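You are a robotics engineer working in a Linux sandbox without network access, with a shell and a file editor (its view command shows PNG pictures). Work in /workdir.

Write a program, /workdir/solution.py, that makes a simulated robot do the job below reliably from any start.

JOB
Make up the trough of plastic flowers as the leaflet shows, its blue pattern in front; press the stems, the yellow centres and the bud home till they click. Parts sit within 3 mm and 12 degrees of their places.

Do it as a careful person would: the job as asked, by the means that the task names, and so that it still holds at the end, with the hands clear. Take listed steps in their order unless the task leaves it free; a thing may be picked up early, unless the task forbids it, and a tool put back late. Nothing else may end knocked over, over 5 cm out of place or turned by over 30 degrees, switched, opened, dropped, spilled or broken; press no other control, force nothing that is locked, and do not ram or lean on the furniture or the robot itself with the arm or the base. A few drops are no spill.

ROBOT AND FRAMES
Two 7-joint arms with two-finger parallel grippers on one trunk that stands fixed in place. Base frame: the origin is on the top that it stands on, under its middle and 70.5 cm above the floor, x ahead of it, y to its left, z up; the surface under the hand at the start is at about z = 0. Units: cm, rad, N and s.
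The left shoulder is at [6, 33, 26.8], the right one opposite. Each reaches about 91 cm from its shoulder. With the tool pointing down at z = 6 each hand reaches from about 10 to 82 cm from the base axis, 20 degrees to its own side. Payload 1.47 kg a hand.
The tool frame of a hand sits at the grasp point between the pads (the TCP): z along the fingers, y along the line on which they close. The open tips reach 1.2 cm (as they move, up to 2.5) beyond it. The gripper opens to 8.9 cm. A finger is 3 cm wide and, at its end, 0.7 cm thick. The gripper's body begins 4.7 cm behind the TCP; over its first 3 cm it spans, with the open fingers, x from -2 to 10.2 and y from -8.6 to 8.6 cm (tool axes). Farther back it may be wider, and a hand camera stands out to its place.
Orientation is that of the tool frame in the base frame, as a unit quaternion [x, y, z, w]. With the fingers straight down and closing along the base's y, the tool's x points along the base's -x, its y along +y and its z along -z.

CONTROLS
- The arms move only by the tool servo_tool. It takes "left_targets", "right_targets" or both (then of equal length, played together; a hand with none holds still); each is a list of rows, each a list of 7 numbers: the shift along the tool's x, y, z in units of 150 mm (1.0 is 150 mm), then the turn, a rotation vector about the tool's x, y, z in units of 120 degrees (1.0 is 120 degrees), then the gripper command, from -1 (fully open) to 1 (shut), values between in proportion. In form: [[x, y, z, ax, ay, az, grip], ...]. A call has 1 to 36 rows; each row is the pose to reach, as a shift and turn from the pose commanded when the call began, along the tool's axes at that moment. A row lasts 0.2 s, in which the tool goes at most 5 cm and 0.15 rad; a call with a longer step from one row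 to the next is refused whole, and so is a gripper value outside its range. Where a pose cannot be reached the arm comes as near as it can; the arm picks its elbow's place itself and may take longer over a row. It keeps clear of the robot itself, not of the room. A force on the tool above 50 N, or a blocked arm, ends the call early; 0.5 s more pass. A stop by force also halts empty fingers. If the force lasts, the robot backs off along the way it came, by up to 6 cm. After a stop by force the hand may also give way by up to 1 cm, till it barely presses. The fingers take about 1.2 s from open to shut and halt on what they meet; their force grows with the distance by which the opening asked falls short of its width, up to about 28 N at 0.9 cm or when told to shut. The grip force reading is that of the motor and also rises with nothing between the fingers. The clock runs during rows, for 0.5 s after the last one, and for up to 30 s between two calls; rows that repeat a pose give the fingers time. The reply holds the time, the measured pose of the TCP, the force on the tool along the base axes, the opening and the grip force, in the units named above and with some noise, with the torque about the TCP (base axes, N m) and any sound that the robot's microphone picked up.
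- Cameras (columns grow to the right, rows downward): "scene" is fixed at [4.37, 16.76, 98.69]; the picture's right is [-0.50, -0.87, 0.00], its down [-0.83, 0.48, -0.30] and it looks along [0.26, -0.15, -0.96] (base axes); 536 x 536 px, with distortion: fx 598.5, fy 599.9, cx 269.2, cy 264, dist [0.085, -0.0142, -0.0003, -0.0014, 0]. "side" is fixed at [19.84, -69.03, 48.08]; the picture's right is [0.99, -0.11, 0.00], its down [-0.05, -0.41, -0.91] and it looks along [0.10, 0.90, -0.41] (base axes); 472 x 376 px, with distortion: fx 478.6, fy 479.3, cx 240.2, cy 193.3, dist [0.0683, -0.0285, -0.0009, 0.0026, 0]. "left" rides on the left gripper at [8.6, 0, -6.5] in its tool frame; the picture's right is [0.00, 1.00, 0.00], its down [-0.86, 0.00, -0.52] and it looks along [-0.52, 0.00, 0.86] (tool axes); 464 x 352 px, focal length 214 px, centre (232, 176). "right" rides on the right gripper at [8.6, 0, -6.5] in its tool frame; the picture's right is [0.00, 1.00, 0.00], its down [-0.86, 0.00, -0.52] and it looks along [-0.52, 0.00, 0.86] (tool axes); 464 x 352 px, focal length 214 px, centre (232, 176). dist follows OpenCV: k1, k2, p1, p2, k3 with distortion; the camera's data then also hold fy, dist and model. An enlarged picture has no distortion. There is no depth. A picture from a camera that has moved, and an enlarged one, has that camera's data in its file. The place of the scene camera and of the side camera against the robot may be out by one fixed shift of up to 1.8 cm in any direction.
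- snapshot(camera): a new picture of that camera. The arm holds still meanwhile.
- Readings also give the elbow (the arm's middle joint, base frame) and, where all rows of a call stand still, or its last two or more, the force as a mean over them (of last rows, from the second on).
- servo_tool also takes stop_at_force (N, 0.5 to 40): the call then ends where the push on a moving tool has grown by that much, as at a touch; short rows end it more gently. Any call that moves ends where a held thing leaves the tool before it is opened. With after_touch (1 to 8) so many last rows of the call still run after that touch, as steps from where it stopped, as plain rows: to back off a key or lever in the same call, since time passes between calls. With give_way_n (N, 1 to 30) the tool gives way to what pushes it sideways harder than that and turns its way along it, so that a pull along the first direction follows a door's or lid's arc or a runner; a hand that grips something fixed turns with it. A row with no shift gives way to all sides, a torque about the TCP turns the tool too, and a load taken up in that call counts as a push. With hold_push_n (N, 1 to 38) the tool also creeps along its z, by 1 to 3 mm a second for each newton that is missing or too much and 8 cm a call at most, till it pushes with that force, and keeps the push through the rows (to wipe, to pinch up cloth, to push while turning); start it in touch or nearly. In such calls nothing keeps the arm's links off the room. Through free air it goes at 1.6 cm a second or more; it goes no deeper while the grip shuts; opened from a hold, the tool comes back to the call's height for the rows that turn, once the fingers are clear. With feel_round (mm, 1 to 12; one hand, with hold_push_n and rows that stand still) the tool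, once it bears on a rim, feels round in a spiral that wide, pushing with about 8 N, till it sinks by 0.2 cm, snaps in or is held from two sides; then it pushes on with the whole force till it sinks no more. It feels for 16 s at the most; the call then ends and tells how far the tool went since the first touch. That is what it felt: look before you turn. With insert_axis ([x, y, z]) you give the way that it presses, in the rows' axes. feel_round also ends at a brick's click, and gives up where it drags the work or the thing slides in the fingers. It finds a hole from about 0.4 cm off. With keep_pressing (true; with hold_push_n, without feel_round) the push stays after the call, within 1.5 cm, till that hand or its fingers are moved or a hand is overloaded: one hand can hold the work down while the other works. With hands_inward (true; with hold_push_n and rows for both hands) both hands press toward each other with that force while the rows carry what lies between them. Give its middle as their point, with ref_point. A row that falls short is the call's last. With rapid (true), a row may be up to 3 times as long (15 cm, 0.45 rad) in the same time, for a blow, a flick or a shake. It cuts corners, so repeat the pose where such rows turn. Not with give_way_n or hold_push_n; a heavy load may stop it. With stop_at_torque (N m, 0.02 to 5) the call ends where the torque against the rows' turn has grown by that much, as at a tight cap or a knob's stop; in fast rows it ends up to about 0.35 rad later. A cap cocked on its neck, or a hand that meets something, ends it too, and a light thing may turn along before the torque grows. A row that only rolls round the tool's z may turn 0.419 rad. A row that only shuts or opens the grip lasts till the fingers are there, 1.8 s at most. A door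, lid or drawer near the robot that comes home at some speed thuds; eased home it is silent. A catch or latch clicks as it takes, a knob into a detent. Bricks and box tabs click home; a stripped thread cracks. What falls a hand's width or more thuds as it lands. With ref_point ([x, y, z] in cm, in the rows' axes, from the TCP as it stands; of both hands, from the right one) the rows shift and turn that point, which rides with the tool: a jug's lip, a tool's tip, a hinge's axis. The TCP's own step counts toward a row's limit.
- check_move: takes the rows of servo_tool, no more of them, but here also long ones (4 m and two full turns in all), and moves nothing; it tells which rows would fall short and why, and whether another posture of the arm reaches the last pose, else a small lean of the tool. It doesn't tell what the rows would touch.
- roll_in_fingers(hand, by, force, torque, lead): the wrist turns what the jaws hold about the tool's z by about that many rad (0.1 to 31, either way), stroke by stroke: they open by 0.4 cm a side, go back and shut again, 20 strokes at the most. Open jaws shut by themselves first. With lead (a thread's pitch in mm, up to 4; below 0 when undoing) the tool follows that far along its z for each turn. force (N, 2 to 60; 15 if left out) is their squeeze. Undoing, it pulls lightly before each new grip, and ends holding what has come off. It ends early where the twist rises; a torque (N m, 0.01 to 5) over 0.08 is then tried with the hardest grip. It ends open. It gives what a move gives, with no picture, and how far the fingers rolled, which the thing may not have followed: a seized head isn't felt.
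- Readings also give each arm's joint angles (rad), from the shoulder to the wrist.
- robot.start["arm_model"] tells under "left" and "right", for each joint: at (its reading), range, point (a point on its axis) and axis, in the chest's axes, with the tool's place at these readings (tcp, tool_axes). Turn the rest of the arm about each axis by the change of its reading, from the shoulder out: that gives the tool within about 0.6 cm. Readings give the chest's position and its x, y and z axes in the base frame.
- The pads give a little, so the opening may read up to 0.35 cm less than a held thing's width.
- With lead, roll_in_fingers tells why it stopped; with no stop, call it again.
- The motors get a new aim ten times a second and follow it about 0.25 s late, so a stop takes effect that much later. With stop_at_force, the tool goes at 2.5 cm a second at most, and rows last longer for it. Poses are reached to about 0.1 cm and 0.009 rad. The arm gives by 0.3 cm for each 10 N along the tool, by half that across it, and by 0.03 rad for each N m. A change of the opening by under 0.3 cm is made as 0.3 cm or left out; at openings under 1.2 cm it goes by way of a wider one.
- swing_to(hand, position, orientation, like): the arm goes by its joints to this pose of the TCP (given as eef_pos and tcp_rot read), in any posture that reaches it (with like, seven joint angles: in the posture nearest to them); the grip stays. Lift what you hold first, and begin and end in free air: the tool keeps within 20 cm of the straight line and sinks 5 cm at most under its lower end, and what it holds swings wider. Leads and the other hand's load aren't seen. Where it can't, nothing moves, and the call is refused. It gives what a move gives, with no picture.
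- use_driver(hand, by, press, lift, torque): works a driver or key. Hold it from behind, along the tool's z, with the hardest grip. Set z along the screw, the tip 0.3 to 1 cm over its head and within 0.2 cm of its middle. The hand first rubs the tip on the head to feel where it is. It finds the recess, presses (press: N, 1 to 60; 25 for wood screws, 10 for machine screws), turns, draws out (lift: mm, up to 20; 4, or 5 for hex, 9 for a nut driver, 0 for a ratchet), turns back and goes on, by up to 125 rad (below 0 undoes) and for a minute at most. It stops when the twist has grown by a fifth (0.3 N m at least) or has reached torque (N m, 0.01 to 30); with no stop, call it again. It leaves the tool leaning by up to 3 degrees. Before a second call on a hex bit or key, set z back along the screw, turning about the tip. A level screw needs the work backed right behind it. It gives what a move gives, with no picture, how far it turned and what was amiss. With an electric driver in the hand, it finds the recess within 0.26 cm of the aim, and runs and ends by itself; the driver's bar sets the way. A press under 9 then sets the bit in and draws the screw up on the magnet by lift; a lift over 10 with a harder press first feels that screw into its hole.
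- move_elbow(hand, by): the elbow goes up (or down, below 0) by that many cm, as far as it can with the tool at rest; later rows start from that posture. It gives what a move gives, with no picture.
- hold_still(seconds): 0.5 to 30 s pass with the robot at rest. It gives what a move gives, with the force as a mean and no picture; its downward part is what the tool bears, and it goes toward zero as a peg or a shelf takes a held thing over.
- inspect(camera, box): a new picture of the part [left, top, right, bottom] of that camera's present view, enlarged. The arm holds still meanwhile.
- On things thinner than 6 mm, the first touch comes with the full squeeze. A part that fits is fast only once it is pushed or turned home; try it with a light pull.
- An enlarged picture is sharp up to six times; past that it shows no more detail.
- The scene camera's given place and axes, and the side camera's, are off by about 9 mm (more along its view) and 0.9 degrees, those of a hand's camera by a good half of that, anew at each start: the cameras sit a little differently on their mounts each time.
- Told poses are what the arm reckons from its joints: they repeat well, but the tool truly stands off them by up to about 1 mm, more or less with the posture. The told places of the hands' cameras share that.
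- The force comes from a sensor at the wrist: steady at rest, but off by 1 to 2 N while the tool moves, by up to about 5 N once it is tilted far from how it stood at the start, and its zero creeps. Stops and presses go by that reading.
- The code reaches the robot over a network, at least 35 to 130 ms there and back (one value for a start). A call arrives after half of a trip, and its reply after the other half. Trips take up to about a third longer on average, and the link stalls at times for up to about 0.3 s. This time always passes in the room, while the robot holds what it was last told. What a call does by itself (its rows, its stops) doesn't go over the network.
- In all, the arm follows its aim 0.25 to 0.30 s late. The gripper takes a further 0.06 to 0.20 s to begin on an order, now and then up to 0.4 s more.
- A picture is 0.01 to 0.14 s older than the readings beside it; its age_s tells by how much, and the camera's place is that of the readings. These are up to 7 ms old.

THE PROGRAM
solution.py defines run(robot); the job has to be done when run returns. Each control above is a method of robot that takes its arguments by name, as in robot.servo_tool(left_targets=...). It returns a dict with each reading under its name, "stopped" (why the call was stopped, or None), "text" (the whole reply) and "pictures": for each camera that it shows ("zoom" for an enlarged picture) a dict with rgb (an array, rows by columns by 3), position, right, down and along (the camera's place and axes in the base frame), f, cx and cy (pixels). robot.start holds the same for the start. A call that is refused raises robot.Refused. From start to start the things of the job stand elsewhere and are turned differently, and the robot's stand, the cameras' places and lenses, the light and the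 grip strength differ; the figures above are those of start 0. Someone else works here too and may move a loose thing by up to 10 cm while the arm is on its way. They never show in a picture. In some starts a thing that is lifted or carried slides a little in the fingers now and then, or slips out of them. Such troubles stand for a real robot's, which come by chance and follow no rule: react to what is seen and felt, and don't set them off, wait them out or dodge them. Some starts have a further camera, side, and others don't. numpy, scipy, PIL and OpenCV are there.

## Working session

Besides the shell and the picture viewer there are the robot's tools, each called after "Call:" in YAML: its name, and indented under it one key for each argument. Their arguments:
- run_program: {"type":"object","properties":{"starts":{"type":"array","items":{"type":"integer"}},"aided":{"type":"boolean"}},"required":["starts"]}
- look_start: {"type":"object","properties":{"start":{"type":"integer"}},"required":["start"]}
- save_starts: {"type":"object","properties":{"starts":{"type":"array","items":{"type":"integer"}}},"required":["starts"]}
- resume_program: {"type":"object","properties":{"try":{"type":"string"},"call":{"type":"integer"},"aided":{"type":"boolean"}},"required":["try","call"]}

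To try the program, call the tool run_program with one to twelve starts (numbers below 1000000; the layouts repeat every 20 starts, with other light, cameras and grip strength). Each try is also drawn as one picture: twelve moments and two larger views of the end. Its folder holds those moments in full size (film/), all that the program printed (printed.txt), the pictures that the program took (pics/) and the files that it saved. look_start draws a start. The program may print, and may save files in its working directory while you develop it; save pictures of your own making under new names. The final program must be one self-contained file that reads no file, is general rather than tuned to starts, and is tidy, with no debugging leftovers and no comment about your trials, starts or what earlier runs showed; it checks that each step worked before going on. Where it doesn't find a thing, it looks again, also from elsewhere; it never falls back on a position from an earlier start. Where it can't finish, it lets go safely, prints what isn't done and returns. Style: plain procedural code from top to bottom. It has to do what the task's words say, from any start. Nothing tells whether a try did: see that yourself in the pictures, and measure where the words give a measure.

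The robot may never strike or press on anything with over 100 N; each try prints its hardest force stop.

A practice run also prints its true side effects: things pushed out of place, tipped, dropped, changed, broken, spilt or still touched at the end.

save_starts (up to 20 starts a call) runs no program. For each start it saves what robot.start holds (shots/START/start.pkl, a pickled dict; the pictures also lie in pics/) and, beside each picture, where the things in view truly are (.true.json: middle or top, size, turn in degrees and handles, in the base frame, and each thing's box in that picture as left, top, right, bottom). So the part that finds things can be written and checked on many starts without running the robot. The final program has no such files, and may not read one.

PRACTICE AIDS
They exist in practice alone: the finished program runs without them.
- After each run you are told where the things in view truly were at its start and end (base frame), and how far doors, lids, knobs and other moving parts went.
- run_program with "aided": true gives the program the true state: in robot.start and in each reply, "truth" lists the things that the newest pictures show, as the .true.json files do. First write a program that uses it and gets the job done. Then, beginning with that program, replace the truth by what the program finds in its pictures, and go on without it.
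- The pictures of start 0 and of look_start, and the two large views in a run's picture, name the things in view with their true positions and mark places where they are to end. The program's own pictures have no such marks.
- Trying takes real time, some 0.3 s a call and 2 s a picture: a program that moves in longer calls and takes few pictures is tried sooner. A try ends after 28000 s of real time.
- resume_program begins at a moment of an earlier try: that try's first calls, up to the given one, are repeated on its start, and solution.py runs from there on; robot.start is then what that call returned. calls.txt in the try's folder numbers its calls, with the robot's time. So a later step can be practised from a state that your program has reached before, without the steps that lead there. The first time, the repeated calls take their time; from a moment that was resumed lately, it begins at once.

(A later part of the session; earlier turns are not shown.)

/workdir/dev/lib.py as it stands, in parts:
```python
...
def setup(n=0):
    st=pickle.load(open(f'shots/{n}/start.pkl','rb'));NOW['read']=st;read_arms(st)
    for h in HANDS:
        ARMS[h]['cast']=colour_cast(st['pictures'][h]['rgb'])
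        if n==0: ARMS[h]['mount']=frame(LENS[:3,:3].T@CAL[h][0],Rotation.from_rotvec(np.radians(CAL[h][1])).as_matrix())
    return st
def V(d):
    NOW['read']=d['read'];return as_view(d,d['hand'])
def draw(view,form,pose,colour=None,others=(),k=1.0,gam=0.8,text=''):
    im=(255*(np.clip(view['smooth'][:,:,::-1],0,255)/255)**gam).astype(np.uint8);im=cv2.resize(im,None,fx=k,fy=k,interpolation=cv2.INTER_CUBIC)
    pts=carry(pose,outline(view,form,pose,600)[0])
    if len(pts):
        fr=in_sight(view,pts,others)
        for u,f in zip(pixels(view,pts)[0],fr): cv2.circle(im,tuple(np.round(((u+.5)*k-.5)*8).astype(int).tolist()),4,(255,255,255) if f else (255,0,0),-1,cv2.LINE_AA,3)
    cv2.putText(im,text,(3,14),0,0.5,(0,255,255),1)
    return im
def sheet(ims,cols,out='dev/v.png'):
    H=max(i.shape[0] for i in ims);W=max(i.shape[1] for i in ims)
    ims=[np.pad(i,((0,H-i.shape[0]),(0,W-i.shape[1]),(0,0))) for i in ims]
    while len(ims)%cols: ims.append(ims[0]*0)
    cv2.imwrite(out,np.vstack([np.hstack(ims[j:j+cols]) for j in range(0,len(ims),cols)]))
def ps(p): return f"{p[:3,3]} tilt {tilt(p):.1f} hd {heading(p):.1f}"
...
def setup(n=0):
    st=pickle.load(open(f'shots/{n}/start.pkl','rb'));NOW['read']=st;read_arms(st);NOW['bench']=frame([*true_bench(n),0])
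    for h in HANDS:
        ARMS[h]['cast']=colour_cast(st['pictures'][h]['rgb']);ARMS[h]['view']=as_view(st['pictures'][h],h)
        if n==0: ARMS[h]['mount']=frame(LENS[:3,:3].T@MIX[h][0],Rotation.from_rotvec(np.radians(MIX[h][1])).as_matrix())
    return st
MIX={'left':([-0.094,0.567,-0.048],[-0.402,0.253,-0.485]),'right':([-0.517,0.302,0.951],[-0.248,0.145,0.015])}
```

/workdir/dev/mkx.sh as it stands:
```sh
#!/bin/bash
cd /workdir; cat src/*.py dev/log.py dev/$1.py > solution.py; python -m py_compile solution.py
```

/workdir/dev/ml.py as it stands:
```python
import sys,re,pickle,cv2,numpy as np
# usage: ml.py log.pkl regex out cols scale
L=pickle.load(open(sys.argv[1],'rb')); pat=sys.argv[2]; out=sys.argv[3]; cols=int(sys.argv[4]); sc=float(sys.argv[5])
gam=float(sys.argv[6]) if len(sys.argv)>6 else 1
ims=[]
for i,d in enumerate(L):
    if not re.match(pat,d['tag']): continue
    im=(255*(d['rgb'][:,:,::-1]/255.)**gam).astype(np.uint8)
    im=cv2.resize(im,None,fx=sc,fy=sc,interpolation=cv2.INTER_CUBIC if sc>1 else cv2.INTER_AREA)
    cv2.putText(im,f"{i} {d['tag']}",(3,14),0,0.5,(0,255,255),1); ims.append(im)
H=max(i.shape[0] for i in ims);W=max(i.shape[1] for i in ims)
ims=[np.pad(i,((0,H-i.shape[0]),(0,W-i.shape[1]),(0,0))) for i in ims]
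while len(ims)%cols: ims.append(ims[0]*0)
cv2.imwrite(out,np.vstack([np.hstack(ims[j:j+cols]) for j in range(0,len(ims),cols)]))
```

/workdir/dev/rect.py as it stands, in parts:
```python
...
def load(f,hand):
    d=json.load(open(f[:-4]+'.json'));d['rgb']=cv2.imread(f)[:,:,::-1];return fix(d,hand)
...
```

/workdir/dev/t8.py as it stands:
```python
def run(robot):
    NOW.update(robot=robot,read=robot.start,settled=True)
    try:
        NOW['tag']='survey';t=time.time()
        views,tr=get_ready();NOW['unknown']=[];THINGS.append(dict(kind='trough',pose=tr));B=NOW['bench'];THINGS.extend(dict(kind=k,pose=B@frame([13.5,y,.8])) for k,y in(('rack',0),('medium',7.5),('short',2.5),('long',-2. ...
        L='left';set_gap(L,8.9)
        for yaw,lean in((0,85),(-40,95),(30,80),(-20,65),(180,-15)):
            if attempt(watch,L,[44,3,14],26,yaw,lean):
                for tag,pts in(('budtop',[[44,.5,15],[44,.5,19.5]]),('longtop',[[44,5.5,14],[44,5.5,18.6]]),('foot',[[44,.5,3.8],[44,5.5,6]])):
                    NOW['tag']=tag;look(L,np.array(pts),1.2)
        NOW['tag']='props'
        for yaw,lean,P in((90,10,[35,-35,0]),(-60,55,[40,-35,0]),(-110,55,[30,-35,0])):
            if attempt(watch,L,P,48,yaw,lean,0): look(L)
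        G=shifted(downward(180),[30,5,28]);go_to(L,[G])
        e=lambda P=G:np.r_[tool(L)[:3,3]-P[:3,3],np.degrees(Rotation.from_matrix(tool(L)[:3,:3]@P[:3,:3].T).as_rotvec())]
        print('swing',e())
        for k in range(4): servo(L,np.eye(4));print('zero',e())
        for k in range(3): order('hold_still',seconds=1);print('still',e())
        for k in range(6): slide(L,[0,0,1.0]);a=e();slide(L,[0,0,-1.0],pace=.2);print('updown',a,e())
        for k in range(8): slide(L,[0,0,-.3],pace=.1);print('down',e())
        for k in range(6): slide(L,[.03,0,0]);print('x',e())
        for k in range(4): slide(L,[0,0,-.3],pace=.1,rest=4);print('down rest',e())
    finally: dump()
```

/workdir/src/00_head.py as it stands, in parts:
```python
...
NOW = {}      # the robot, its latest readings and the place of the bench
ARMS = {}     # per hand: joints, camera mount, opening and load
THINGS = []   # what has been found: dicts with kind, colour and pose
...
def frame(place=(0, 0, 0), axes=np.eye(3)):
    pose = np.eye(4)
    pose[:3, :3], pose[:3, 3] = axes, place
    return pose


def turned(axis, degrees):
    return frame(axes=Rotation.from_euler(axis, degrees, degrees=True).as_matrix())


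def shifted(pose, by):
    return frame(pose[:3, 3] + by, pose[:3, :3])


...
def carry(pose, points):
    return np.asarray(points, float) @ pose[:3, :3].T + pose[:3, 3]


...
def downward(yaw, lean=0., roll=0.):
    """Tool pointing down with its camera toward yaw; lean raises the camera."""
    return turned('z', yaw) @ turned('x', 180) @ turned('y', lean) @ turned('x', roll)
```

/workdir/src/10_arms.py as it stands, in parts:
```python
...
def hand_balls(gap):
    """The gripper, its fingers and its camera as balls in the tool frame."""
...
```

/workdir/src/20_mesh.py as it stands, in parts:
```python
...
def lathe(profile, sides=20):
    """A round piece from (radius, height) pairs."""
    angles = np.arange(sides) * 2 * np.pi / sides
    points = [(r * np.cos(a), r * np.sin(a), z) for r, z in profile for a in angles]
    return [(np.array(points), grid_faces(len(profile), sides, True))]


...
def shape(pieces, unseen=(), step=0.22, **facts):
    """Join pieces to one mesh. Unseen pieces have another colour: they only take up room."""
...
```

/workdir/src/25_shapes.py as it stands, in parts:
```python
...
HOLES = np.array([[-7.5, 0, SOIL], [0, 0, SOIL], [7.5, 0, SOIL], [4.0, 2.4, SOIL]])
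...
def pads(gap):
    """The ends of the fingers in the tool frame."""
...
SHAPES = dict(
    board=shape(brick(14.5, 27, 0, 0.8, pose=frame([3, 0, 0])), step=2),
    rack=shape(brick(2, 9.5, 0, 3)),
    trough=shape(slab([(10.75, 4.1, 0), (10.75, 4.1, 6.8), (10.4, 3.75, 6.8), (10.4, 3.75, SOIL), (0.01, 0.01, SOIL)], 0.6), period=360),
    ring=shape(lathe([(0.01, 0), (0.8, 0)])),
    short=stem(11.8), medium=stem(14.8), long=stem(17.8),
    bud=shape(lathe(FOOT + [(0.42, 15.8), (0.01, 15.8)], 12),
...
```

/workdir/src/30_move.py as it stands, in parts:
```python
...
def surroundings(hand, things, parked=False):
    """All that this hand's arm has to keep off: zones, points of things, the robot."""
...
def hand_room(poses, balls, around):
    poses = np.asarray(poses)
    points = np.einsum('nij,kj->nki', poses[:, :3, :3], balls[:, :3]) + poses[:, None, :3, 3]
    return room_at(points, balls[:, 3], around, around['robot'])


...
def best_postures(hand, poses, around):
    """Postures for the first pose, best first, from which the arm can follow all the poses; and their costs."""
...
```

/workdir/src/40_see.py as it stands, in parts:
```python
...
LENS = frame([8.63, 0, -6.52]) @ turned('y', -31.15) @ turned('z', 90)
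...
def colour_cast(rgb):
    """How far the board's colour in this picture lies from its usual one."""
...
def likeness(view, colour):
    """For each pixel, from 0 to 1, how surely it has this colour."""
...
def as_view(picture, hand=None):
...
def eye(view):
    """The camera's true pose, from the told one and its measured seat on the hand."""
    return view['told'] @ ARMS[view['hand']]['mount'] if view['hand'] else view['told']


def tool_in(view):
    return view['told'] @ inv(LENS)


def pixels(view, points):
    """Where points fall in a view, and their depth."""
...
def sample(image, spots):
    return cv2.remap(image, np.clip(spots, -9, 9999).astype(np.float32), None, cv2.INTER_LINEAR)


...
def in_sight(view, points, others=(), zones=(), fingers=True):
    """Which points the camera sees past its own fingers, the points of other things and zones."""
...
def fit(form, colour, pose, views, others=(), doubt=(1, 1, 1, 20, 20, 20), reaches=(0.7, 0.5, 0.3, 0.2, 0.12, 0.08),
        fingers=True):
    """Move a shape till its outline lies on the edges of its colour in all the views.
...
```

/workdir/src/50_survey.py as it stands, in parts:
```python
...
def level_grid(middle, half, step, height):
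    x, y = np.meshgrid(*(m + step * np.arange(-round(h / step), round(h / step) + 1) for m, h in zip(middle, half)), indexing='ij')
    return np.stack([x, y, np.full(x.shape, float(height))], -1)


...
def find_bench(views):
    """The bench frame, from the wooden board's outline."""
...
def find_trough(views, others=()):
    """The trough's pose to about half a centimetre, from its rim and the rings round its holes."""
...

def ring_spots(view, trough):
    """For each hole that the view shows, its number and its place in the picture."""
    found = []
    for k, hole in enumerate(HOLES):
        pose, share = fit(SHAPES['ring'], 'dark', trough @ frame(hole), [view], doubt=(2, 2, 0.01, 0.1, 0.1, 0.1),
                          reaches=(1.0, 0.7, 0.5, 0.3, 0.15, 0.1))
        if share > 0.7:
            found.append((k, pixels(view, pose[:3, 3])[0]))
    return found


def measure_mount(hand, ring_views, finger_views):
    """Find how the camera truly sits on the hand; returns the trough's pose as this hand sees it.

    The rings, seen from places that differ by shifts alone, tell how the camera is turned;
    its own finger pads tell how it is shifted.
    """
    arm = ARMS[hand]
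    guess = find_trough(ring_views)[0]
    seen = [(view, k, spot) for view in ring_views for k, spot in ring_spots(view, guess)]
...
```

```bash
cd /workdir; cat > /tmp/a.py <<'E'
exec(open('/workdir/dev/lib.py').read())
setup(0);NOW['unknown']=[];B=NOW['bench']
THINGS.append(dict(kind='trough',pose=B@frame([0,0,.8])@turned('z',-90)));THINGS.extend(dict(kind=k,pose=B@frame([13.5,y,.8])) for k,y in(('rack',0),('medium',7.5),('short',2.5),('long',-2.5),('bud',-7.5)))
ARMS['right']['park']=best_postures('right',[shifted(downward(150),[28,-38,42])],surroundings('left',[]))[0][0]
A=surroundings('left',THINGS,True)
for P,dist in(([44,3,14],26),([44,3,14],20),([35,-35,0],48)):
  for yaw in range(-180,180,30):
    out=[]
    for lean in (-30,-15,0,20,45,60,75,90):
        R=downward(yaw,lean);a=np.radians(31.2-8);pose=shifted(R,np.array(P)-carry(R,[8.6,0,-6.5]+dist*np.array([-np.sin(a),0,np.cos(a)])))
        h=hand_room([pose],hand_balls(8.9),A)[0];q=best_postures('left',[pose],A)[0]
        out.append(f'{h:5.1f}/{len(q):3d}')
    print(dist,yaw,' '.join(out))
E
python /tmp/a.py
```

```text
Traceback (most recent call last):
  File "/tmp/a.py", line 4, in <module>
    ARMS['right']['park']=best_postures('right',[shifted(downward(150),[28,-38,42])],surroundings('left',[]))[0][0]
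                          ~~~~~~~~~~~~~~~~~~~~~~~~~~~~~~~~~~~~~~~~~~~~~~~~~~~~~~~~~~~~~~~~~~~~~~~~~~~~~~~~~~~~~~^^^
IndexError: index 0 is out of bounds for axis 0 with size 0
```

```bash
cd /workdir; sed -i "s/\[28,-38,42\])\],surroundings('left',\[\])/[28,-38,42])],surroundings('right',[])/" /tmp/a.py; python /tmp/a.py
```

```text
26 -180   4.0/ 39   4.0/ 62   4.0/ 39   4.0/ 37   1.6/  0  -2.0/  0  -3.4/  0  -2.3/  0
26 -150   4.0/ 40   4.0/ 44   4.0/ 46   4.0/ 60   1.7/ 23  -2.3/  0  -4.0/  0  -3.4/  0
26 -120   4.0/ 56   4.0/ 48   4.0/ 48   4.0/ 58   4.0/ 24   1.3/  0  -2.6/  0  -4.0/  0
26 -90   4.0/ 30   4.0/ 49   4.0/ 51   4.0/ 74   4.0/ 14   4.0/  0   0.7/  0  -0.7/  0
26 -60   4.0/  0   4.0/ 46   4.0/ 48   4.0/ 62   4.0/ 41   4.0/  0   4.0/  0   4.0/  0
26 -30   0.5/  0   4.0/ 56   4.0/ 51   4.0/ 63   4.0/107   4.0/ 66   4.0/  0   4.0/  0
26 0   1.1/  0   4.0/ 54   4.0/ 52   4.0/ 62   4.0/ 23   4.0/  0   2.6/  0   1.1/  0
26 30   0.5/ 46   4.0/ 60   4.0/ 50   4.0/ 45   4.0/ 21   4.0/  0   4.0/  0   4.0/  0
26 60   4.0/ 53   4.0/ 55   4.0/ 51   4.0/ 44   4.0/ 46   4.0/ 38   4.0/ 24   1.6/  2
26 90   4.0/ 57   4.0/ 73   4.0/ 47   4.0/ 49   4.0/  0   2.8/  0  -0.3/  0  -1.4/  0
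26 120   4.0/ 88   4.0/ 64   4.0/ 38   4.0/ 33   4.0/  0   1.3/  0  -1.1/  0  -0.7/  0
26 150   4.0/ 91   4.0/ 57   4.0/ 33   4.0/ 43   1.7/  0  -2.3/  0  -4.0/  0  -3.4/  0
20 -180   4.0/ 60   4.0/ 58   4.0/ 52   4.0/ 35  -2.3/  0  -4.0/  0  -4.0/  0  -3.4/  0
20 -150   4.0/ 40   4.0/ 44   4.0/ 53   4.0/ 52  -0.7/ 32  -4.0/  0  -4.0/  0  -4.0/  0
20 -120   4.0/ 35   4.0/ 46   4.0/ 55   4.0/ 53   3.5/ 38   0.7/  0  -2.2/  0  -4.0/  0
20 -90   4.0/ 45   4.0/ 35   4.0/ 58   4.0/ 64   4.0/ 35   4.0/  0   3.8/  0   2.7/  0
20 -60   4.0/ 51   4.0/ 45   4.0/ 52   4.0/ 68   4.0/ 66   2.3/  8   0.8/  0   0.5/  0
20 -30   1.6/ 46   4.0/ 43   4.0/ 53   4.0/ 73   4.0/134   4.0/ 32   4.0/  1  -0.7/  9
20 0  -0.3/ 49   4.0/ 47   4.0/ 59   4.0/ 61   4.0/ 28   4.0/  0   4.0/  0   1.3/  0
20 30   1.6/ 64   4.0/ 46   4.0/ 55   4.0/ 44   4.0/ 28   4.0/ 13   4.0/  0   2.7/  1
20 60   4.0/ 52   4.0/ 54   4.0/ 55   4.0/ 31   4.0/ 27   4.0/ 23   4.0/ 17   2.2/  0
20 90   4.0/ 50   4.0/ 64   4.0/ 50   4.0/ 48   4.0/ 34   4.0/  0   4.0/  0  -0.2/  0
20 120   4.0/ 93   4.0/ 61   4.0/ 43   4.0/ 33   3.5/  0   0.7/  0  -1.3/  0  -2.0/  0
20 150   4.0/ 95   4.0/ 54   4.0/ 37   4.0/ 38  -0.7/  0  -4.0/  0  -4.0/  0  -4.0/  0
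48 -180  -4.4/  0   0.6/  0  -5.6/  0  -2.9/  0   2.1/  0  -2.3/  0  -4.0/  0  -4.0/  0
48 -150   4.0/  0   0.3/  0  -5.4/  0  -2.2/  0   2.1/  0   2.1/  0  -2.9/  0  -0.5/  0
48 -120   4.0/  0   2.0/  0  -4.0/  0  -1.9/  0   4.0/ 34   4.0/ 33  -2.5/  0  -4.0/  0
48 -90   4.0/  0   4.0/  0  -2.3/  0  -2.9/  0   4.0/ 66   4.0/ 42   1.7/ 10  -1.9/  0
48 -60  -1.0/  0   2.2/  0   0.6/  0  -4.1/  0   4.0/ 30   1.9/  0  -1.9/  0  -2.4/ 31
48 -30  -2.3/  0   2.2/  0   3.0/  0  -5.4/  0   4.0/  0  -4.6/  0   0.6/  0  -1.6/  0
48 0  -2.3/  0   2.2/  0   4.0/  0  -5.9/  0   0.7/  0  -7.3/  0  -2.1/  0   3.0/  0
48 30   1.9/  0   2.2/  0   3.4/  0  -5.3/  0  -0.1/  0   4.0/  0   4.0/  0   3.8/  0
48 60   4.0/ 41   4.0/ 35   1.6/  0  -5.9/  0   1.8/  0   4.0/  0   4.0/  0   3.8/  0
48 90   4.0/ 66   4.0/ 28  -0.7/  0  -4.7/  0   4.0/  0   4.0/  0   4.0/  0   3.8/  0
48 120   4.0/ 13   4.0/ 35  -2.7/  0  -3.0/  0   2.1/  0  -1.5/  0  -0.7/  0   2.1/  0
48 150  -2.9/  0   4.0/ 17  -4.0/  0  -3.0/  0   2.1/  0  -2.3/  0  -4.0/  0  -4.0/  0
```

```bash
cd /workdir; sed -i 's/((0,85),(-40,95),(30,80),(-20,65),(180,-15))/((-30,60),(60,75),(30,60),(180,-30),(120,-30))/; s/\[44,3,14\],26/[44,3,14],20/; s/((90,10,\[35,-35,0\]),(-60,55,\[40,-35,0\]),(-110,55,\[30,-35,0\]))/((-90,45,[35,-35,0]),(-120,55,[35,-35,0]),(90,-20,[35,-35,0]))/' dev/t8.py; bash dev/mkx.sh t8; python dev/mock.py 0 2>&1 | grep -v "not home\|^zero\|^still\|^updown\|^down\|^x "
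```

```text
   MOCK mount left [ 0.49 -0.25  0.04] [ 0.01 -0.67 -0.06]
   MOCK mount right [ 0.32 -0.44 -0.03] [-0.09  0.12  0.3 ]
right [ 0.33 -0.41 -0.03] [-0.14  0.01  0.27] [30.51  7.94  0.78] -89.97651389586896
left [ 0.48 -0.26  0.03] [ 0.06 -0.6  -0.08] [30.48  8.02  0.81] -89.94292638455265
time 39.20000000000003 7.819151878356934
swing [ 0.  0.  0. -0.  0.  0.]
MOCK start 0: 19 bad, robot time 120, pics 40, calls 86, cpu 10, trough [30.5  8.   0.8] -90
```

Call:
run_program:
  starts: [0]
  aided: true

```text
start 0: the program crashed; ended at 29 s after 26 calls; force stops 0; side effects: none; picture: runs/015_start0/film.png
truly, at the start (base frame, cm): white flower trough middle [30.5, 8.0, 4.2], turned -90.0 degrees; leaf pair middle [26.8, 32.0, 1.7], turned -34.0 degrees; green calyx middle [17.7, 18.4, 0.6], turned -109.0 degrees; large red petal cup middle [19.7, -15.1, 2.0], turned 63.0 degrees; small red petal cup middle [17.5, -5.8, 1.1], turned -162.0 degrees; leaf pair middle [33.5, 30.5, 1.7], turned -90.0 degrees; green calyx middle [38.6, 14.6, 1.4], turned 44.0 degrees; large pink petal cup middle [33.5, -14.8, 2.0], turned -90.0 degrees; small pink petal cup middle [36.1, -8.1, 1.8], turned -5.0 degrees; leaf pair middle [42.5, 30.5, 1.7], turned -90.0 degrees; green calyx middle [44.1, 20.6, 1.4], turned -63.0 degrees; large orange petal cup middle [43.4, -17.5, 2.0], turned 9.0 degrees; small orange petal cup middle [44.3, -4.6, 1.8], turned 23.0 degrees; short green stem middle [44.0, 10.5, 6.7], turned 0.0 degrees; yellow flower centre middle [16.3, 27.9, 0.8], turned -163.0 degrees; long green stem middle [44.0, 5.5, 9.7], turned 0.0 degrees
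truly, at the end (base frame, cm): white flower trough middle [30.5, 8.0, 4.2], turned -90.0 degrees; leaf pair middle [26.8, 32.0, 1.7], turned -34.0 degrees; green calyx middle [17.7, 18.4, 0.6], turned -109.0 degrees; large red petal cup middle [19.7, -15.1, 2.0], turned 63.0 degrees; small red petal cup middle [17.5, -5.8, 1.1], turned -162.0 degrees; leaf pair middle [33.5, 30.5, 1.7], turned -90.0 degrees; green calyx middle [38.6, 14.6, 1.4], turned 44.0 degrees; large pink petal cup middle [33.5, -14.8, 2.0], turned -90.0 degrees; small pink petal cup middle [36.1, -8.1, 1.8], turned -5.0 degrees; leaf pair middle [42.5, 30.5, 1.7], turned -90.0 degrees; green calyx middle [44.1, 20.6, 1.4], turned -63.0 degrees; large orange petal cup middle [43.4, -17.5, 2.0], turned 9.0 degrees; small orange petal cup middle [44.3, -4.6, 1.8], turned 23.0 degrees; short green stem middle [44.0, 10.5, 6.7], turned 0.0 degrees; yellow flower centre middle [16.3, 27.9, 0.8], turned -163.0 degrees; long green stem middle [44.0, 5.5, 9.7], turned 0.0 degrees
Traceback (most recent call last):
  File "solution.py", line 987, in run
    views,tr=get_ready();NOW['unknown']=[];THINGS.append(dict(kind='trough',pose=tr));B=NOW['bench'];THINGS.extend(dict(kind=k,pose=B@frame([13.5,y,.8])) for k,y in(('rack',0),('medium',7.5),('short',2.5),('long',-2.5),('bud',-7.5)));print('time',NOW['read']['time'],time.time()-t)
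             ~~~~~~~~~^^
  File "solution.py", line 958, in get_ready
    trough = measure_mount(hand, ring_views, finger_views)
  File "solution.py", line 877, in measure_mount
    raise Trouble('the holes of the trough were not found')
<run_path>.Trouble: the holes of the trough were not found
```

```bash
cd /workdir; cat runs/015_start0/printed.txt; ls runs/015_start0 runs/015_start0/pics | head -40; python - <<'E'
s=open('dev/lib.py').read()
s=s.replace("def V(d):\n    NOW['read']=d['read'];return as_view(d,d['hand'])","def V(d):\n    if 'rgb' not in d: d['rgb']=cv2.imdecode(d['jpg'],1)\n    NOW['read']=d['read'];return as_view(d,d['hand'])")
open('dev/lib.py','w').write(s)
s=open('dev/ml.py').read()
s=s.replace("    im=(255","    if 'rgb' not in d: d['rgb']=cv2.imdecode(d['jpg'],1)\n    im=(255")
open('dev/ml.py','w').write(s)
E
python dev/ml.py runs/015_start0/log.pkl . dev/v.png 4 1 0.8
```

```text
Traceback (most recent call last):
  File "solution.py", line 987, in run
    views,tr=get_ready();NOW['unknown']=[];THINGS.append(dict(kind='trough',pose=tr));B=NOW['bench'];THINGS.extend(dict(kind=k,pose=B@frame([13.5,y,.8])) for k,y in(('rack',0),('medium',7.5),('short',2.5),('long',-2.5),('bud',-7.5)));print('time',NOW['read']['time'],time.time()-t)
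             ~~~~~~~~~^^
  File "solution.py", line 958, in get_ready
    trough = measure_mount(hand, ring_views, finger_views)
  File "solution.py", line 877, in measure_mount
    raise Trouble('the holes of the trough were not found')
<run_path>.Trouble: the holes of the trough were not found
runs/015_start0:
calls.txt
film
film.png
log.pkl
pics
printed.txt
solution.py

runs/015_start0/pics:
000_left.json
000_left.png
000_right.json
000_right.png
000_scene.json
000_scene.png
000_side.json
000_side.png
009_right.json
009_right.png
014_zoom.json
014_zoom.png
015_zoom.json
015_zoom.png
016_zoom.json
016_zoom.png
019_zoom.json
019_zoom.png
020_zoom.json
020_zoom.png
024_zoom.json
024_zoom.png
025_zoom.json
025_zoom.png
028_zoom.json
028_zoom.png
029_zoom.json
029_zoom.png
030_zoom.json
030_zoom.png
```

View /workdir/dev/v.png

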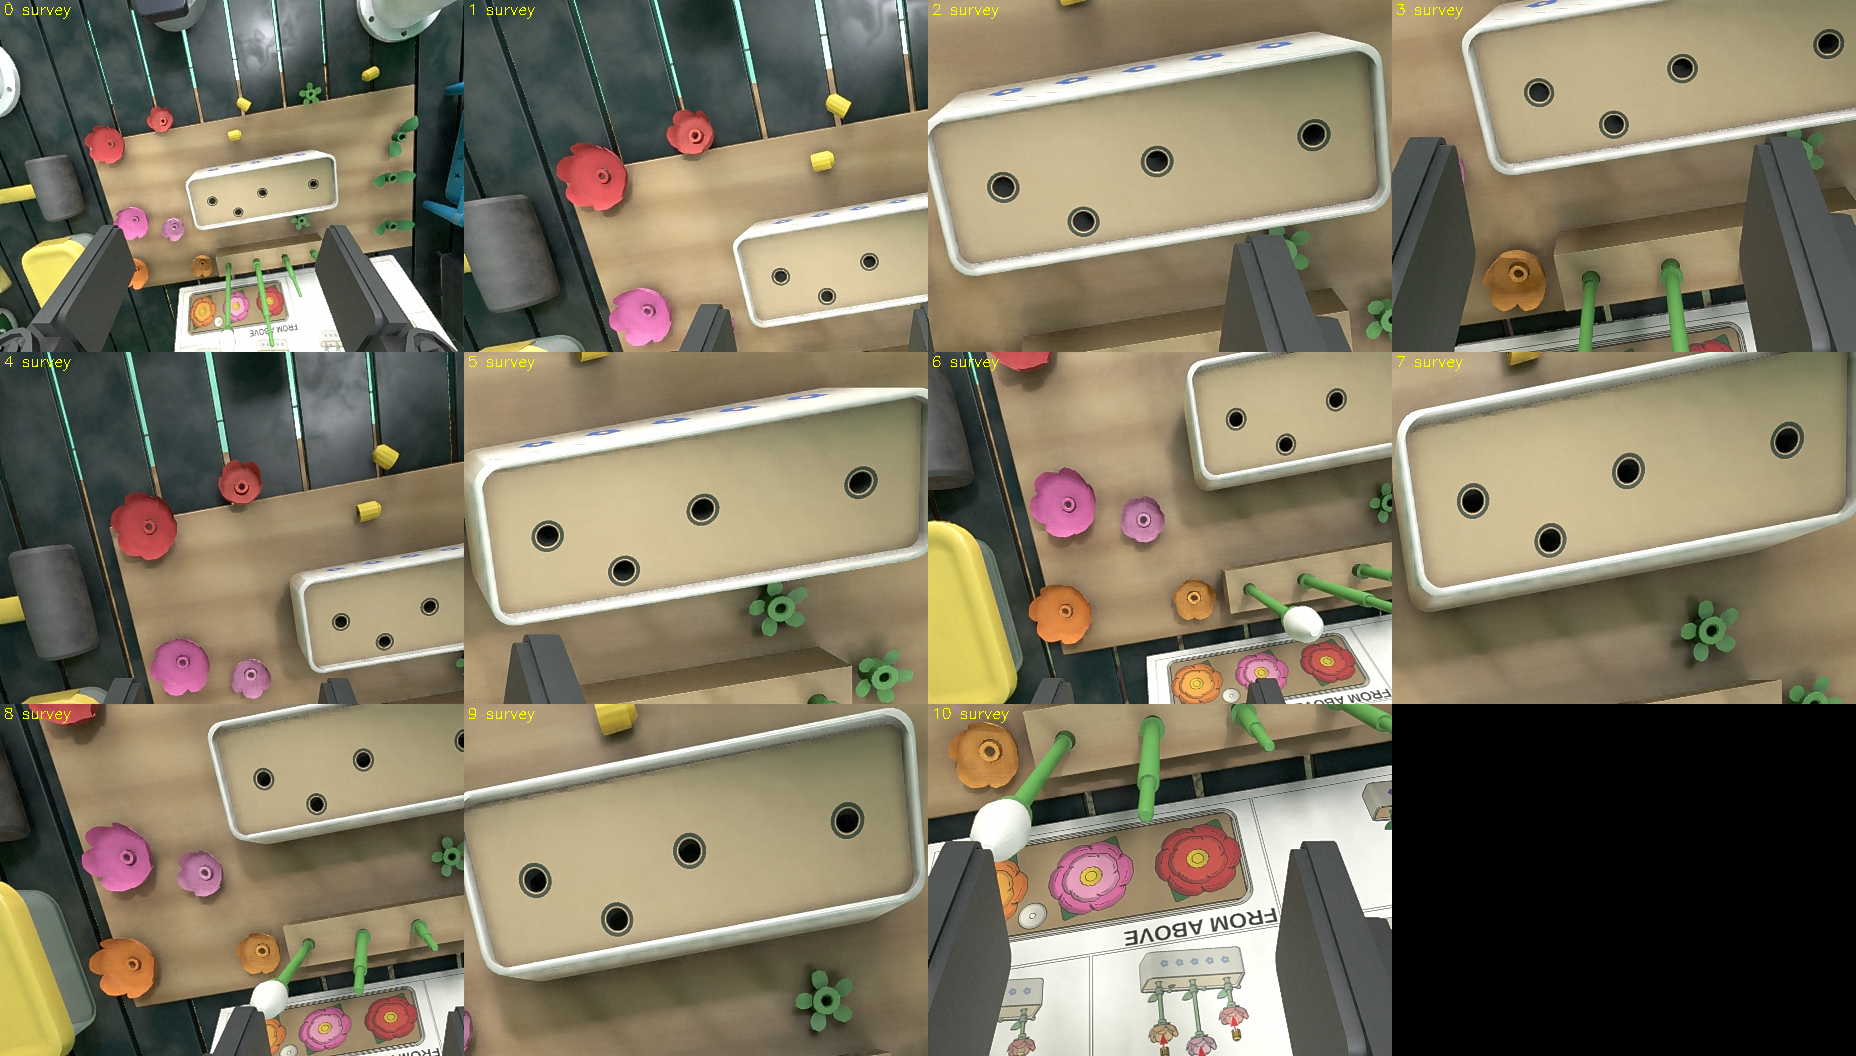

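```bash
cd /workdir; cat > /tmp/a.py <<'E'
exec(open('/workdir/dev/lib.py').read())
setup(0);L=pickle.load(open('runs/015_start0/log.pkl','rb'))
ARMS['right']['mount']=np.eye(4);ARMS['right']['cast']=colour_cast(cv2.imdecode(L[0]['jpg'],1))
vs=[V(d) for d in L];rv=[vs[k] for k in(2,5,7,9)]
print(ps(find_bench([vs[0]])))
g,s=find_trough(rv);print(ps(g),s)
ims=[]
for v in rv:
    for k,hole in enumerate(HOLES):
        pose, share = fit(SHAPES['ring'], 'dark', g @ frame(hole), [v], doubt=(2, 2, 0.01, 0.1, 0.1, 0.1), reaches=(1.0, 0.7, 0.5, 0.3, 0.15, 0.1))
        im=draw(v,SHAPES['ring'],pose,k=4);u=(pixels(v,pose[:3,3])[0]*4).astype(int);im=np.pad(im,((120,120),(120,120),(0,0)));ims.append(im[u[1]:u[1]+240,u[0]:u[0]+240])
        print(k,round(share,2),pose[:3,3]-carry(g,hole))
    lk=likeness(v,'dark');u=pixels(v,pose[:3,3])[0].astype(int);print(v['smooth'].mean(2)[u[1],u[0]:u[0]+24].round(),np.percentile(v['smooth'].mean(2),70))
sheet(ims,8)
E
python /tmp/a.py
```

```text
[30.3  8.6  0. ] tilt 0.0 hd 2.0
[30.25  8.    0.8 ] tilt 0.0 hd -90.0 39.145294189453125
0 0.8 [ 0.178 -0.009  0.   ]
1 0.52 [ 0.218 -0.112 -0.   ]
2 0.51 [ 0.219 -0.367 -0.   ]
3 0.45 [ 0.218 -0.543 -0.   ]
[ 31.  30.  29.  28.  27.  25.  21.  18.  15.  13.  10.   9.  13.  41.  94. 120.  92.  68.  74. 109. 152. 168. 167. 167.] 143.22002
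0 0.8 [0.151 0.402 0.001]
1 0.55 [ 0.128  0.009 -0.   ]
2 0.36 [ 0.297 -0.169 -0.   ]
3 0.5 [ 0.269 -0.13  -0.   ]
[  7.   7.   6.   5.   5.   6.   7.   8.   9.  10.  11.  11.  13.  35.  92. 135. 109.  76.  73. 101. 151. 175. 177. 175.] 150.6584
0 0.95 [-0.366  0.38   0.001]
1 0.42 [-0.224  0.075 -0.   ]
2 0.36 [-0.225 -0.125 -0.   ]
3 0.39 [-0.131 -0.024  0.   ]
[  1.   1.   2.   2.   2.   2.   3.   4.   5.   9.  34.  91. 130. 107.  78.  77. 103. 145. 168. 170. 169. 170. 170. 169.] 146.09686
0 0.98 [-0.369 -0.035  0.001]
1 0.36 [-0.223 -0.357 -0.   ]
2 0.36 [-0.217 -0.528 -0.   ]
3 0.41 [-0.122 -0.397  0.   ]
[  4.   4.   4.   3.   3.   2.   2.   5.  26.  81. 131. 115.  79.  70.  91. 134. 159. 163. 161. 160. 160. 160. 160. 160.] 138.80914
```

View /workdir/dev/v.png

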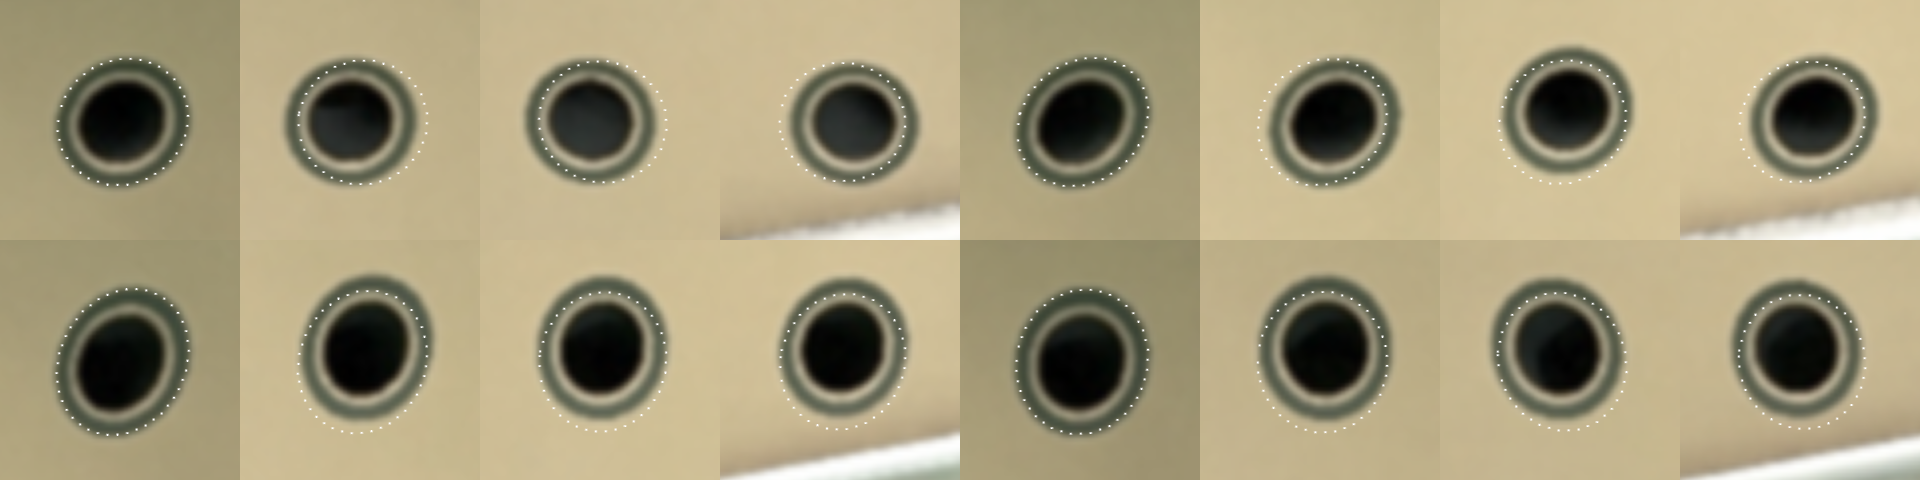

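```bash
cd /workdir; python - <<'E'
s=open('src/50_survey.py').read()
a=s.index('def ring_spots');b=s.index('def measure_mount')
s=s[:a]+'''def ring_spots(view, trough):
    """For each empty hole that the view shows, its number and its place in the picture."""
    radius = np.linalg.norm(level_grid((0, 0), (1.1, 1.1), 0.02, 0), axis=2)
    pattern = np.interp(radius, [0.48, 0.56, 0.6, 0.66, 0.76, 0.84], [0.3, 0.75, 0.75, 0.45, 0.45, 1]).astype(np.float32)
    found = []
    for k, hole in enumerate(carry(trough, HOLES)):
        grid = level_grid(hole[:2], (2.6, 2.6), 0.02, hole[2])
        light = sample(view['smooth'].mean(2), pixels(view, grid)[0])
        light = np.clip(light, 0.3 * np.median(light), 1.15 * np.median(light))
        score = cv2.matchTemplate(light, pattern, cv2.TM_CCOEFF_NORMED)
        middle = grid[55:-55, 55:-55].reshape(-1, 3)[score.argmax()]
        if score.max() > 0.85 and in_sight(view, level_grid(middle[:2], (1, 1), 1, hole[2])).all():
            found.append((k, pixels(view, middle)[0]))
    return found


'''+s[b:]
open('src/50_survey.py','w').write(s)
s=open('src/25_shapes.py').read()
s=s.replace("    ring=shape(lathe([(0.01, 0), (0.8, 0)])),\n","")
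open('src/25_shapes.py','w').write(s)
E
cat > /tmp/a.py <<'E'
exec(open('/workdir/dev/lib.py').read())
setup(0);L=pickle.load(open('runs/015_start0/log.pkl','rb'))
h='right';ARMS[h]['mount']=np.eye(4);ARMS[h]['cast']=colour_cast(cv2.imdecode(L[0]['jpg'],1))
vs=[V(d) for d in L];rv=[vs[k] for k in(2,5,7,9)];fv=[vs[3],vs[10]]
t=time.time();g=measure_mount(h,rv,fv);print(time.time()-t,ps(g),LENS[:3, :3] @ ARMS[h]['mount'][:3, 3], np.degrees(Rotation.from_matrix(ARMS[h]['mount'][:3, :3]).as_rotvec()),MIX[h])
for v in rv: print([(k,((pixels(v,carry(g,HOLES[k]))[0]-s)*310/v['f']).round(2)) for k,s in ring_spots(v,g)])
sheet([draw(v,pads(v['gap']),tool_in(v),k=2,gam=.6) for v in fv]+[draw(v,SHAPES['trough'],g,k=2) for v in rv[::2]],2)
E
python /tmp/a.py
```

```text
2.509533166885376 [30.598  7.983  0.81 ] tilt 0.0 hd -90.1 [-0.689  0.322  0.848] [-0.023  0.106  0.048] ([-0.517, 0.302, 0.951], [-0.248, 0.145, 0.015])
[(0, array([0., 0.])), (1, array([-0.2 ,  0.03])), (2, array([-0.19,  0.03])), (3, array([-0.19,  0.03]))]
[(0, array([0., 0.])), (1, array([0., 0.])), (2, array([0., 0.])), (3, array([0., 0.]))]
[(0, array([0., 0.])), (1, array([0., 0.])), (2, array([0., 0.])), (3, array([0., 0.]))]
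[(0, array([0.03, 0.25])), (1, array([0., 0.])), (2, array([0., 0.])), (3, array([0., 0.]))]
```

View /workdir/dev/v.png

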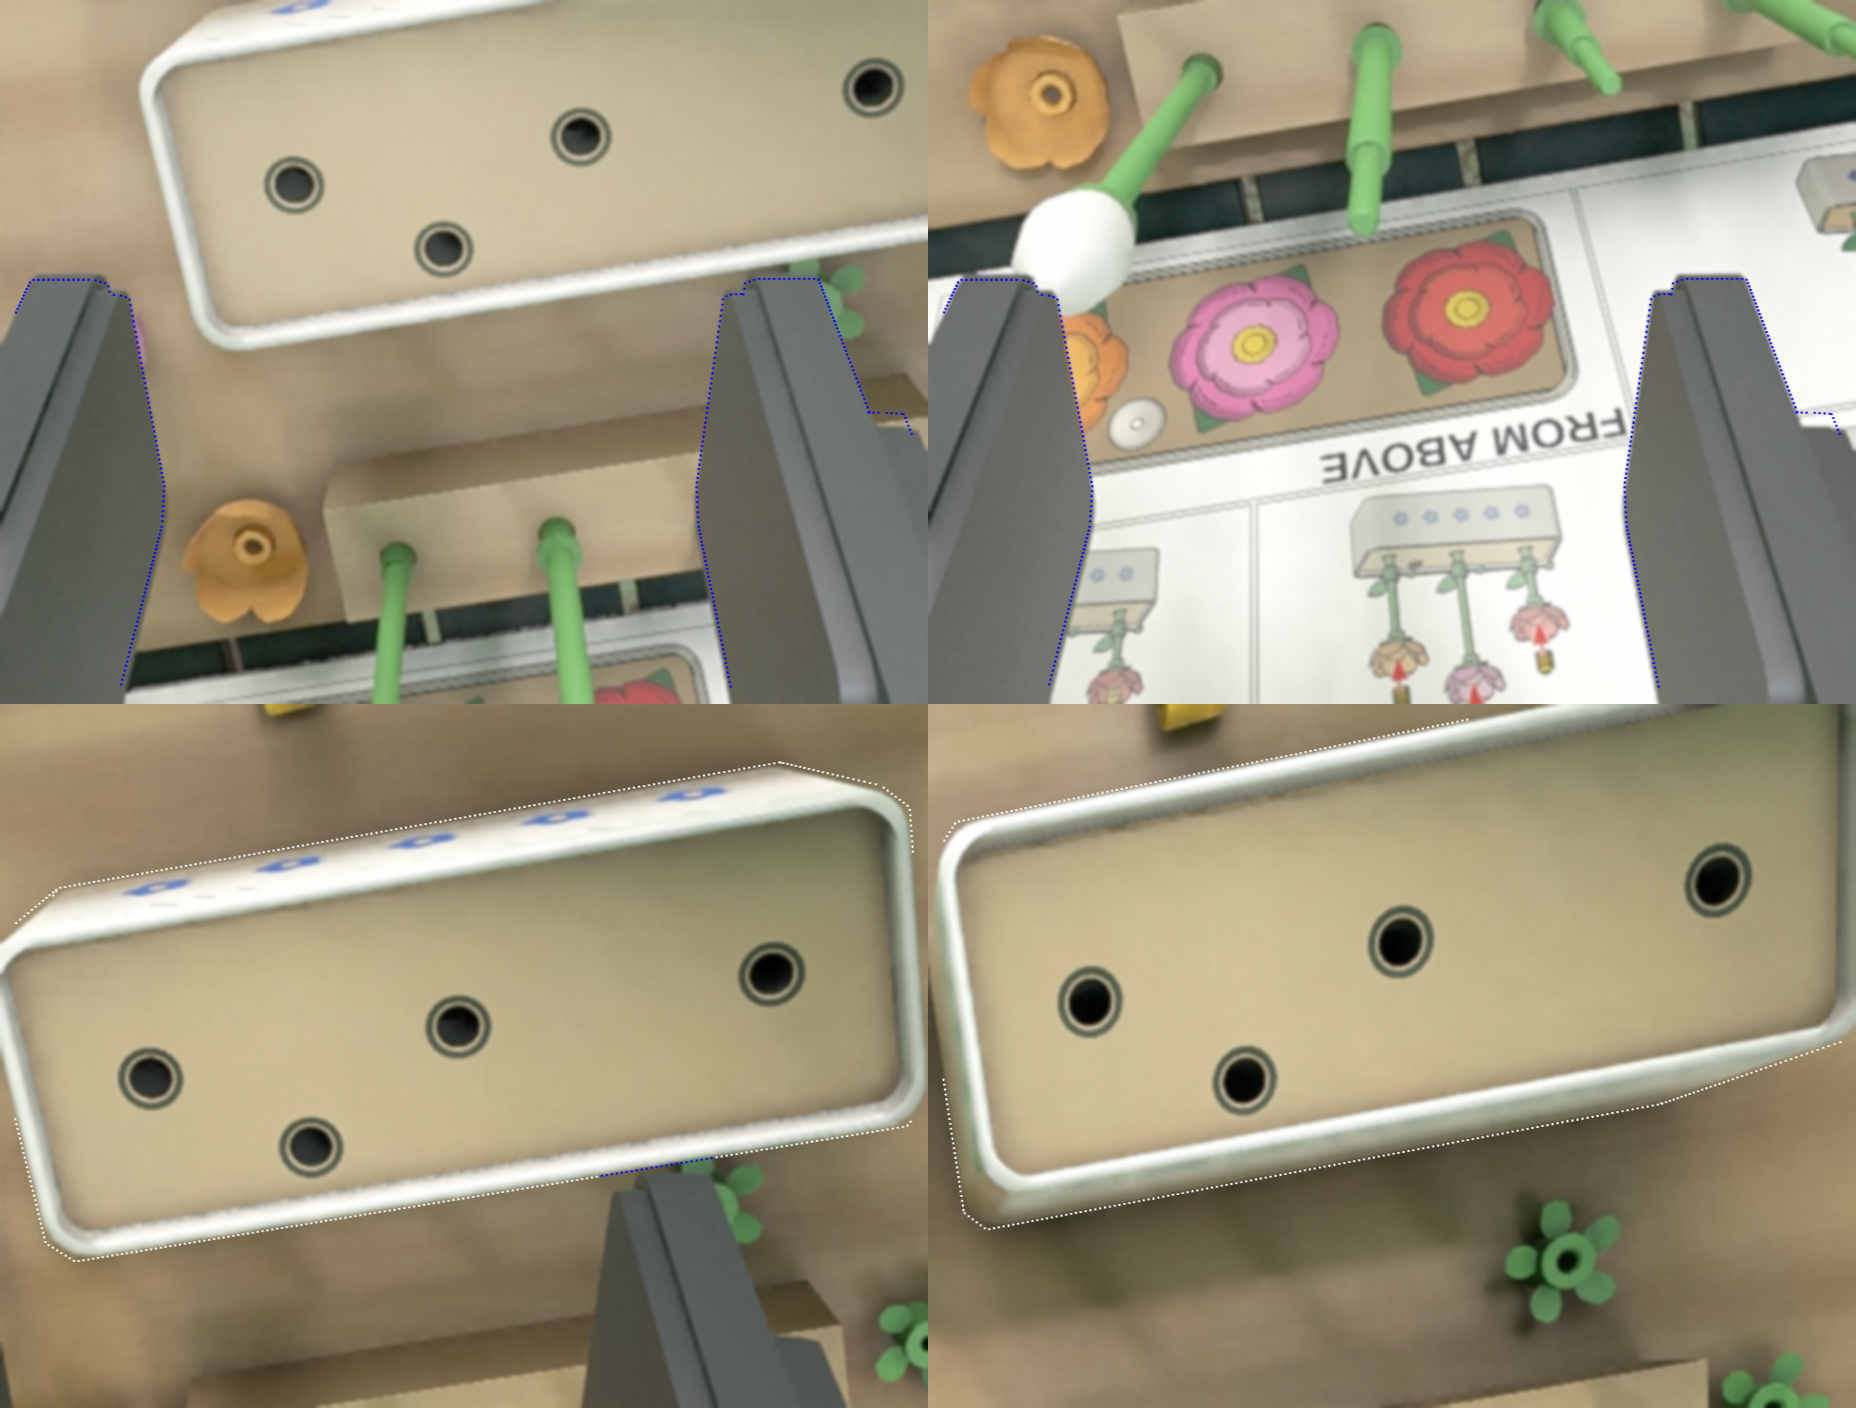

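```bash
cd /workdir; bash dev/mkx.sh t8
```

```text
(no output)
```

Call:
run_program:
  starts: [0]
  aided: true

```text
start 0: the program ran to its end; ended at 166 s after 125 calls; force stops 0; side effects: none; picture: runs/016_start0/film.png
truly, at the start (base frame, cm): white flower trough middle [30.5, 8.0, 4.2], turned -90.0 degrees; leaf pair middle [26.8, 32.0, 1.7], turned -34.0 degrees; green calyx middle [17.7, 18.4, 0.6], turned -109.0 degrees; large red petal cup middle [19.7, -15.1, 2.0], turned 63.0 degrees; small red petal cup middle [17.5, -5.8, 1.1], turned -162.0 degrees; leaf pair middle [33.5, 30.5, 1.7], turned -90.0 degrees; green calyx middle [38.6, 14.6, 1.4], turned 44.0 degrees; large pink petal cup middle [33.5, -14.8, 2.0], turned -90.0 degrees; small pink petal cup middle [36.1, -8.1, 1.8], turned -5.0 degrees; leaf pair middle [42.5, 30.5, 1.7], turned -90.0 degrees; green calyx middle [44.1, 20.6, 1.4], turned -63.0 degrees; large orange petal cup middle [43.4, -17.5, 2.0], turned 9.0 degrees; small orange petal cup middle [44.3, -4.6, 1.8], turned 23.0 degrees; short green stem middle [44.0, 10.5, 6.7], turned 0.0 degrees; yellow flower centre middle [16.3, 27.9, 0.8], turned -163.0 degrees; long green stem middle [44.0, 5.5, 9.7], turned 0.0 degrees
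truly, at the end (base frame, cm): white flower trough middle [30.5, 8.0, 4.2], turned -90.0 degrees; leaf pair middle [26.8, 32.0, 1.7], turned -34.0 degrees; green calyx middle [17.7, 18.4, 0.6], turned -109.0 degrees; large red petal cup middle [19.7, -15.1, 2.0], turned 63.0 degrees; small red petal cup middle [17.5, -5.8, 1.1], turned -162.0 degrees; leaf pair middle [33.5, 30.5, 1.7], turned -90.0 degrees; green calyx middle [38.6, 14.6, 1.4], turned 44.0 degrees; large pink petal cup middle [33.5, -14.8, 2.0], turned -90.0 degrees; small pink petal cup middle [36.1, -8.1, 1.8], turned -5.0 degrees; leaf pair middle [42.5, 30.5, 1.7], turned -90.0 degrees; green calyx middle [44.1, 20.6, 1.4], turned -63.0 degrees; large orange petal cup middle [43.4, -17.5, 2.0], turned 9.0 degrees; small orange petal cup middle [44.3, -4.6, 1.8], turned 23.0 degrees; short green stem middle [44.0, 10.5, 6.7], turned 0.0 degrees; yellow flower centre middle [16.3, 27.9, 0.8], turned -163.0 degrees; long green stem middle [44.0, 5.5, 9.7], turned 0.0 degrees
right [-0.68  0.27  0.85] [-0.17  0.35  0.09] [30.69  8.08  0.86] -89.99792991219208
left [-0.23  0.54 -0.19] [-0.14  0.38 -0.27] [30.53  7.97  0.84] -90.16874456220421
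time 55.2 51.21090388298035
swing [-0.04  0.03 -0.01 -0.11  0.   -0.11]
zero [-0.04  0.03  0.   -0.11  0.   -0.11]
zero [-0.04  0.03  0.   -0.11  0.   -0.11]
zero [-0.04  0.03  0.   -0.11  0.   -0.11]
zero [-0.04  0.03  0.   -0.11  0.   -0.11]
still [-0.04  0.03  0.   -0.11  0.   -0.11]
still [-0.04  0.03  0.   -0.11  0.   -0.11]
still [-0.04  0.03  0.   -0.11  0.   -0.11]
updown [ 0.01  0.01  0.99 -0.11  0.   -0.11] [ 0.02  0.02 -0.05 -0.11  0.   -0.11]
updown [ 0.01  0.02  0.98 -0.11  0.   -0.11] [-0.04  0.04 -0.01 -0.11  0.   -0.11]
updown [ 0.    0.03  0.98 -0.11  0.   -0.11] [ 0.03  0.   -0.03 -0.11  0.   -0.11]
updown [-0.02  0.03  1.03 -0.11  0.   -0.11] [ 0.    0.   -0.03 -0.11  0.   -0.11]
updown [-0.04  0.01  1.   -0.11  0.   -0.11] [-0.02  0.   -0.03 -0.11  0.   -0.11]
updown [-0.05  0.03  1.03 -0.11  0.   -0.11] [-0.03  0.   -0.01 -0.11  0.   -0.11]
down [-0.03  0.   -0.36 -0.11  0.   -0.11]
down [-0.01 -0.02 -0.57 -0.11  0.   -0.11]
down [-0.01 -0.03 -0.91 -0.11  0.   -0.11]
down [-0.01 -0.03 -1.19 -0.11  0.   -0.11]
down [-0.02  0.   -1.49 -0.11  0.   -0.11]
down [-0.05 -0.04 -1.77 -0.11  0.   -0.11]
down [-0.04 -0.02 -2.1  -0.11  0.   -0.11]
down [-0.04 -0.02 -2.39 -0.11  0.   -0.11]
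x [-0.03 -0.02 -2.37 -0.11  0.   -0.11]
x [ 0.1   0.03 -2.37 -0.11  0.   -0.11]
x [ 0.09  0.02 -2.37 -0.11  0.   -0.11]
x [ 0.09  0.02 -2.37 -0.11  0.   -0.11]
x [ 0.09  0.03 -2.37 -0.11  0.   -0.11]
x [ 0.17 -0.03 -2.37 -0.11  0.   -0.11]
down rest [ 0.19 -0.02 -2.67 -0.11  0.   -0.11]
down rest [ 0.2  -0.03 -2.93 -0.11  0.   -0.11]
down rest [ 0.18 -0.06 -3.31 -0.11  0.   -0.11]
down rest [ 0.17 -0.02 -3.62 -0.11  0.   -0.11]
```

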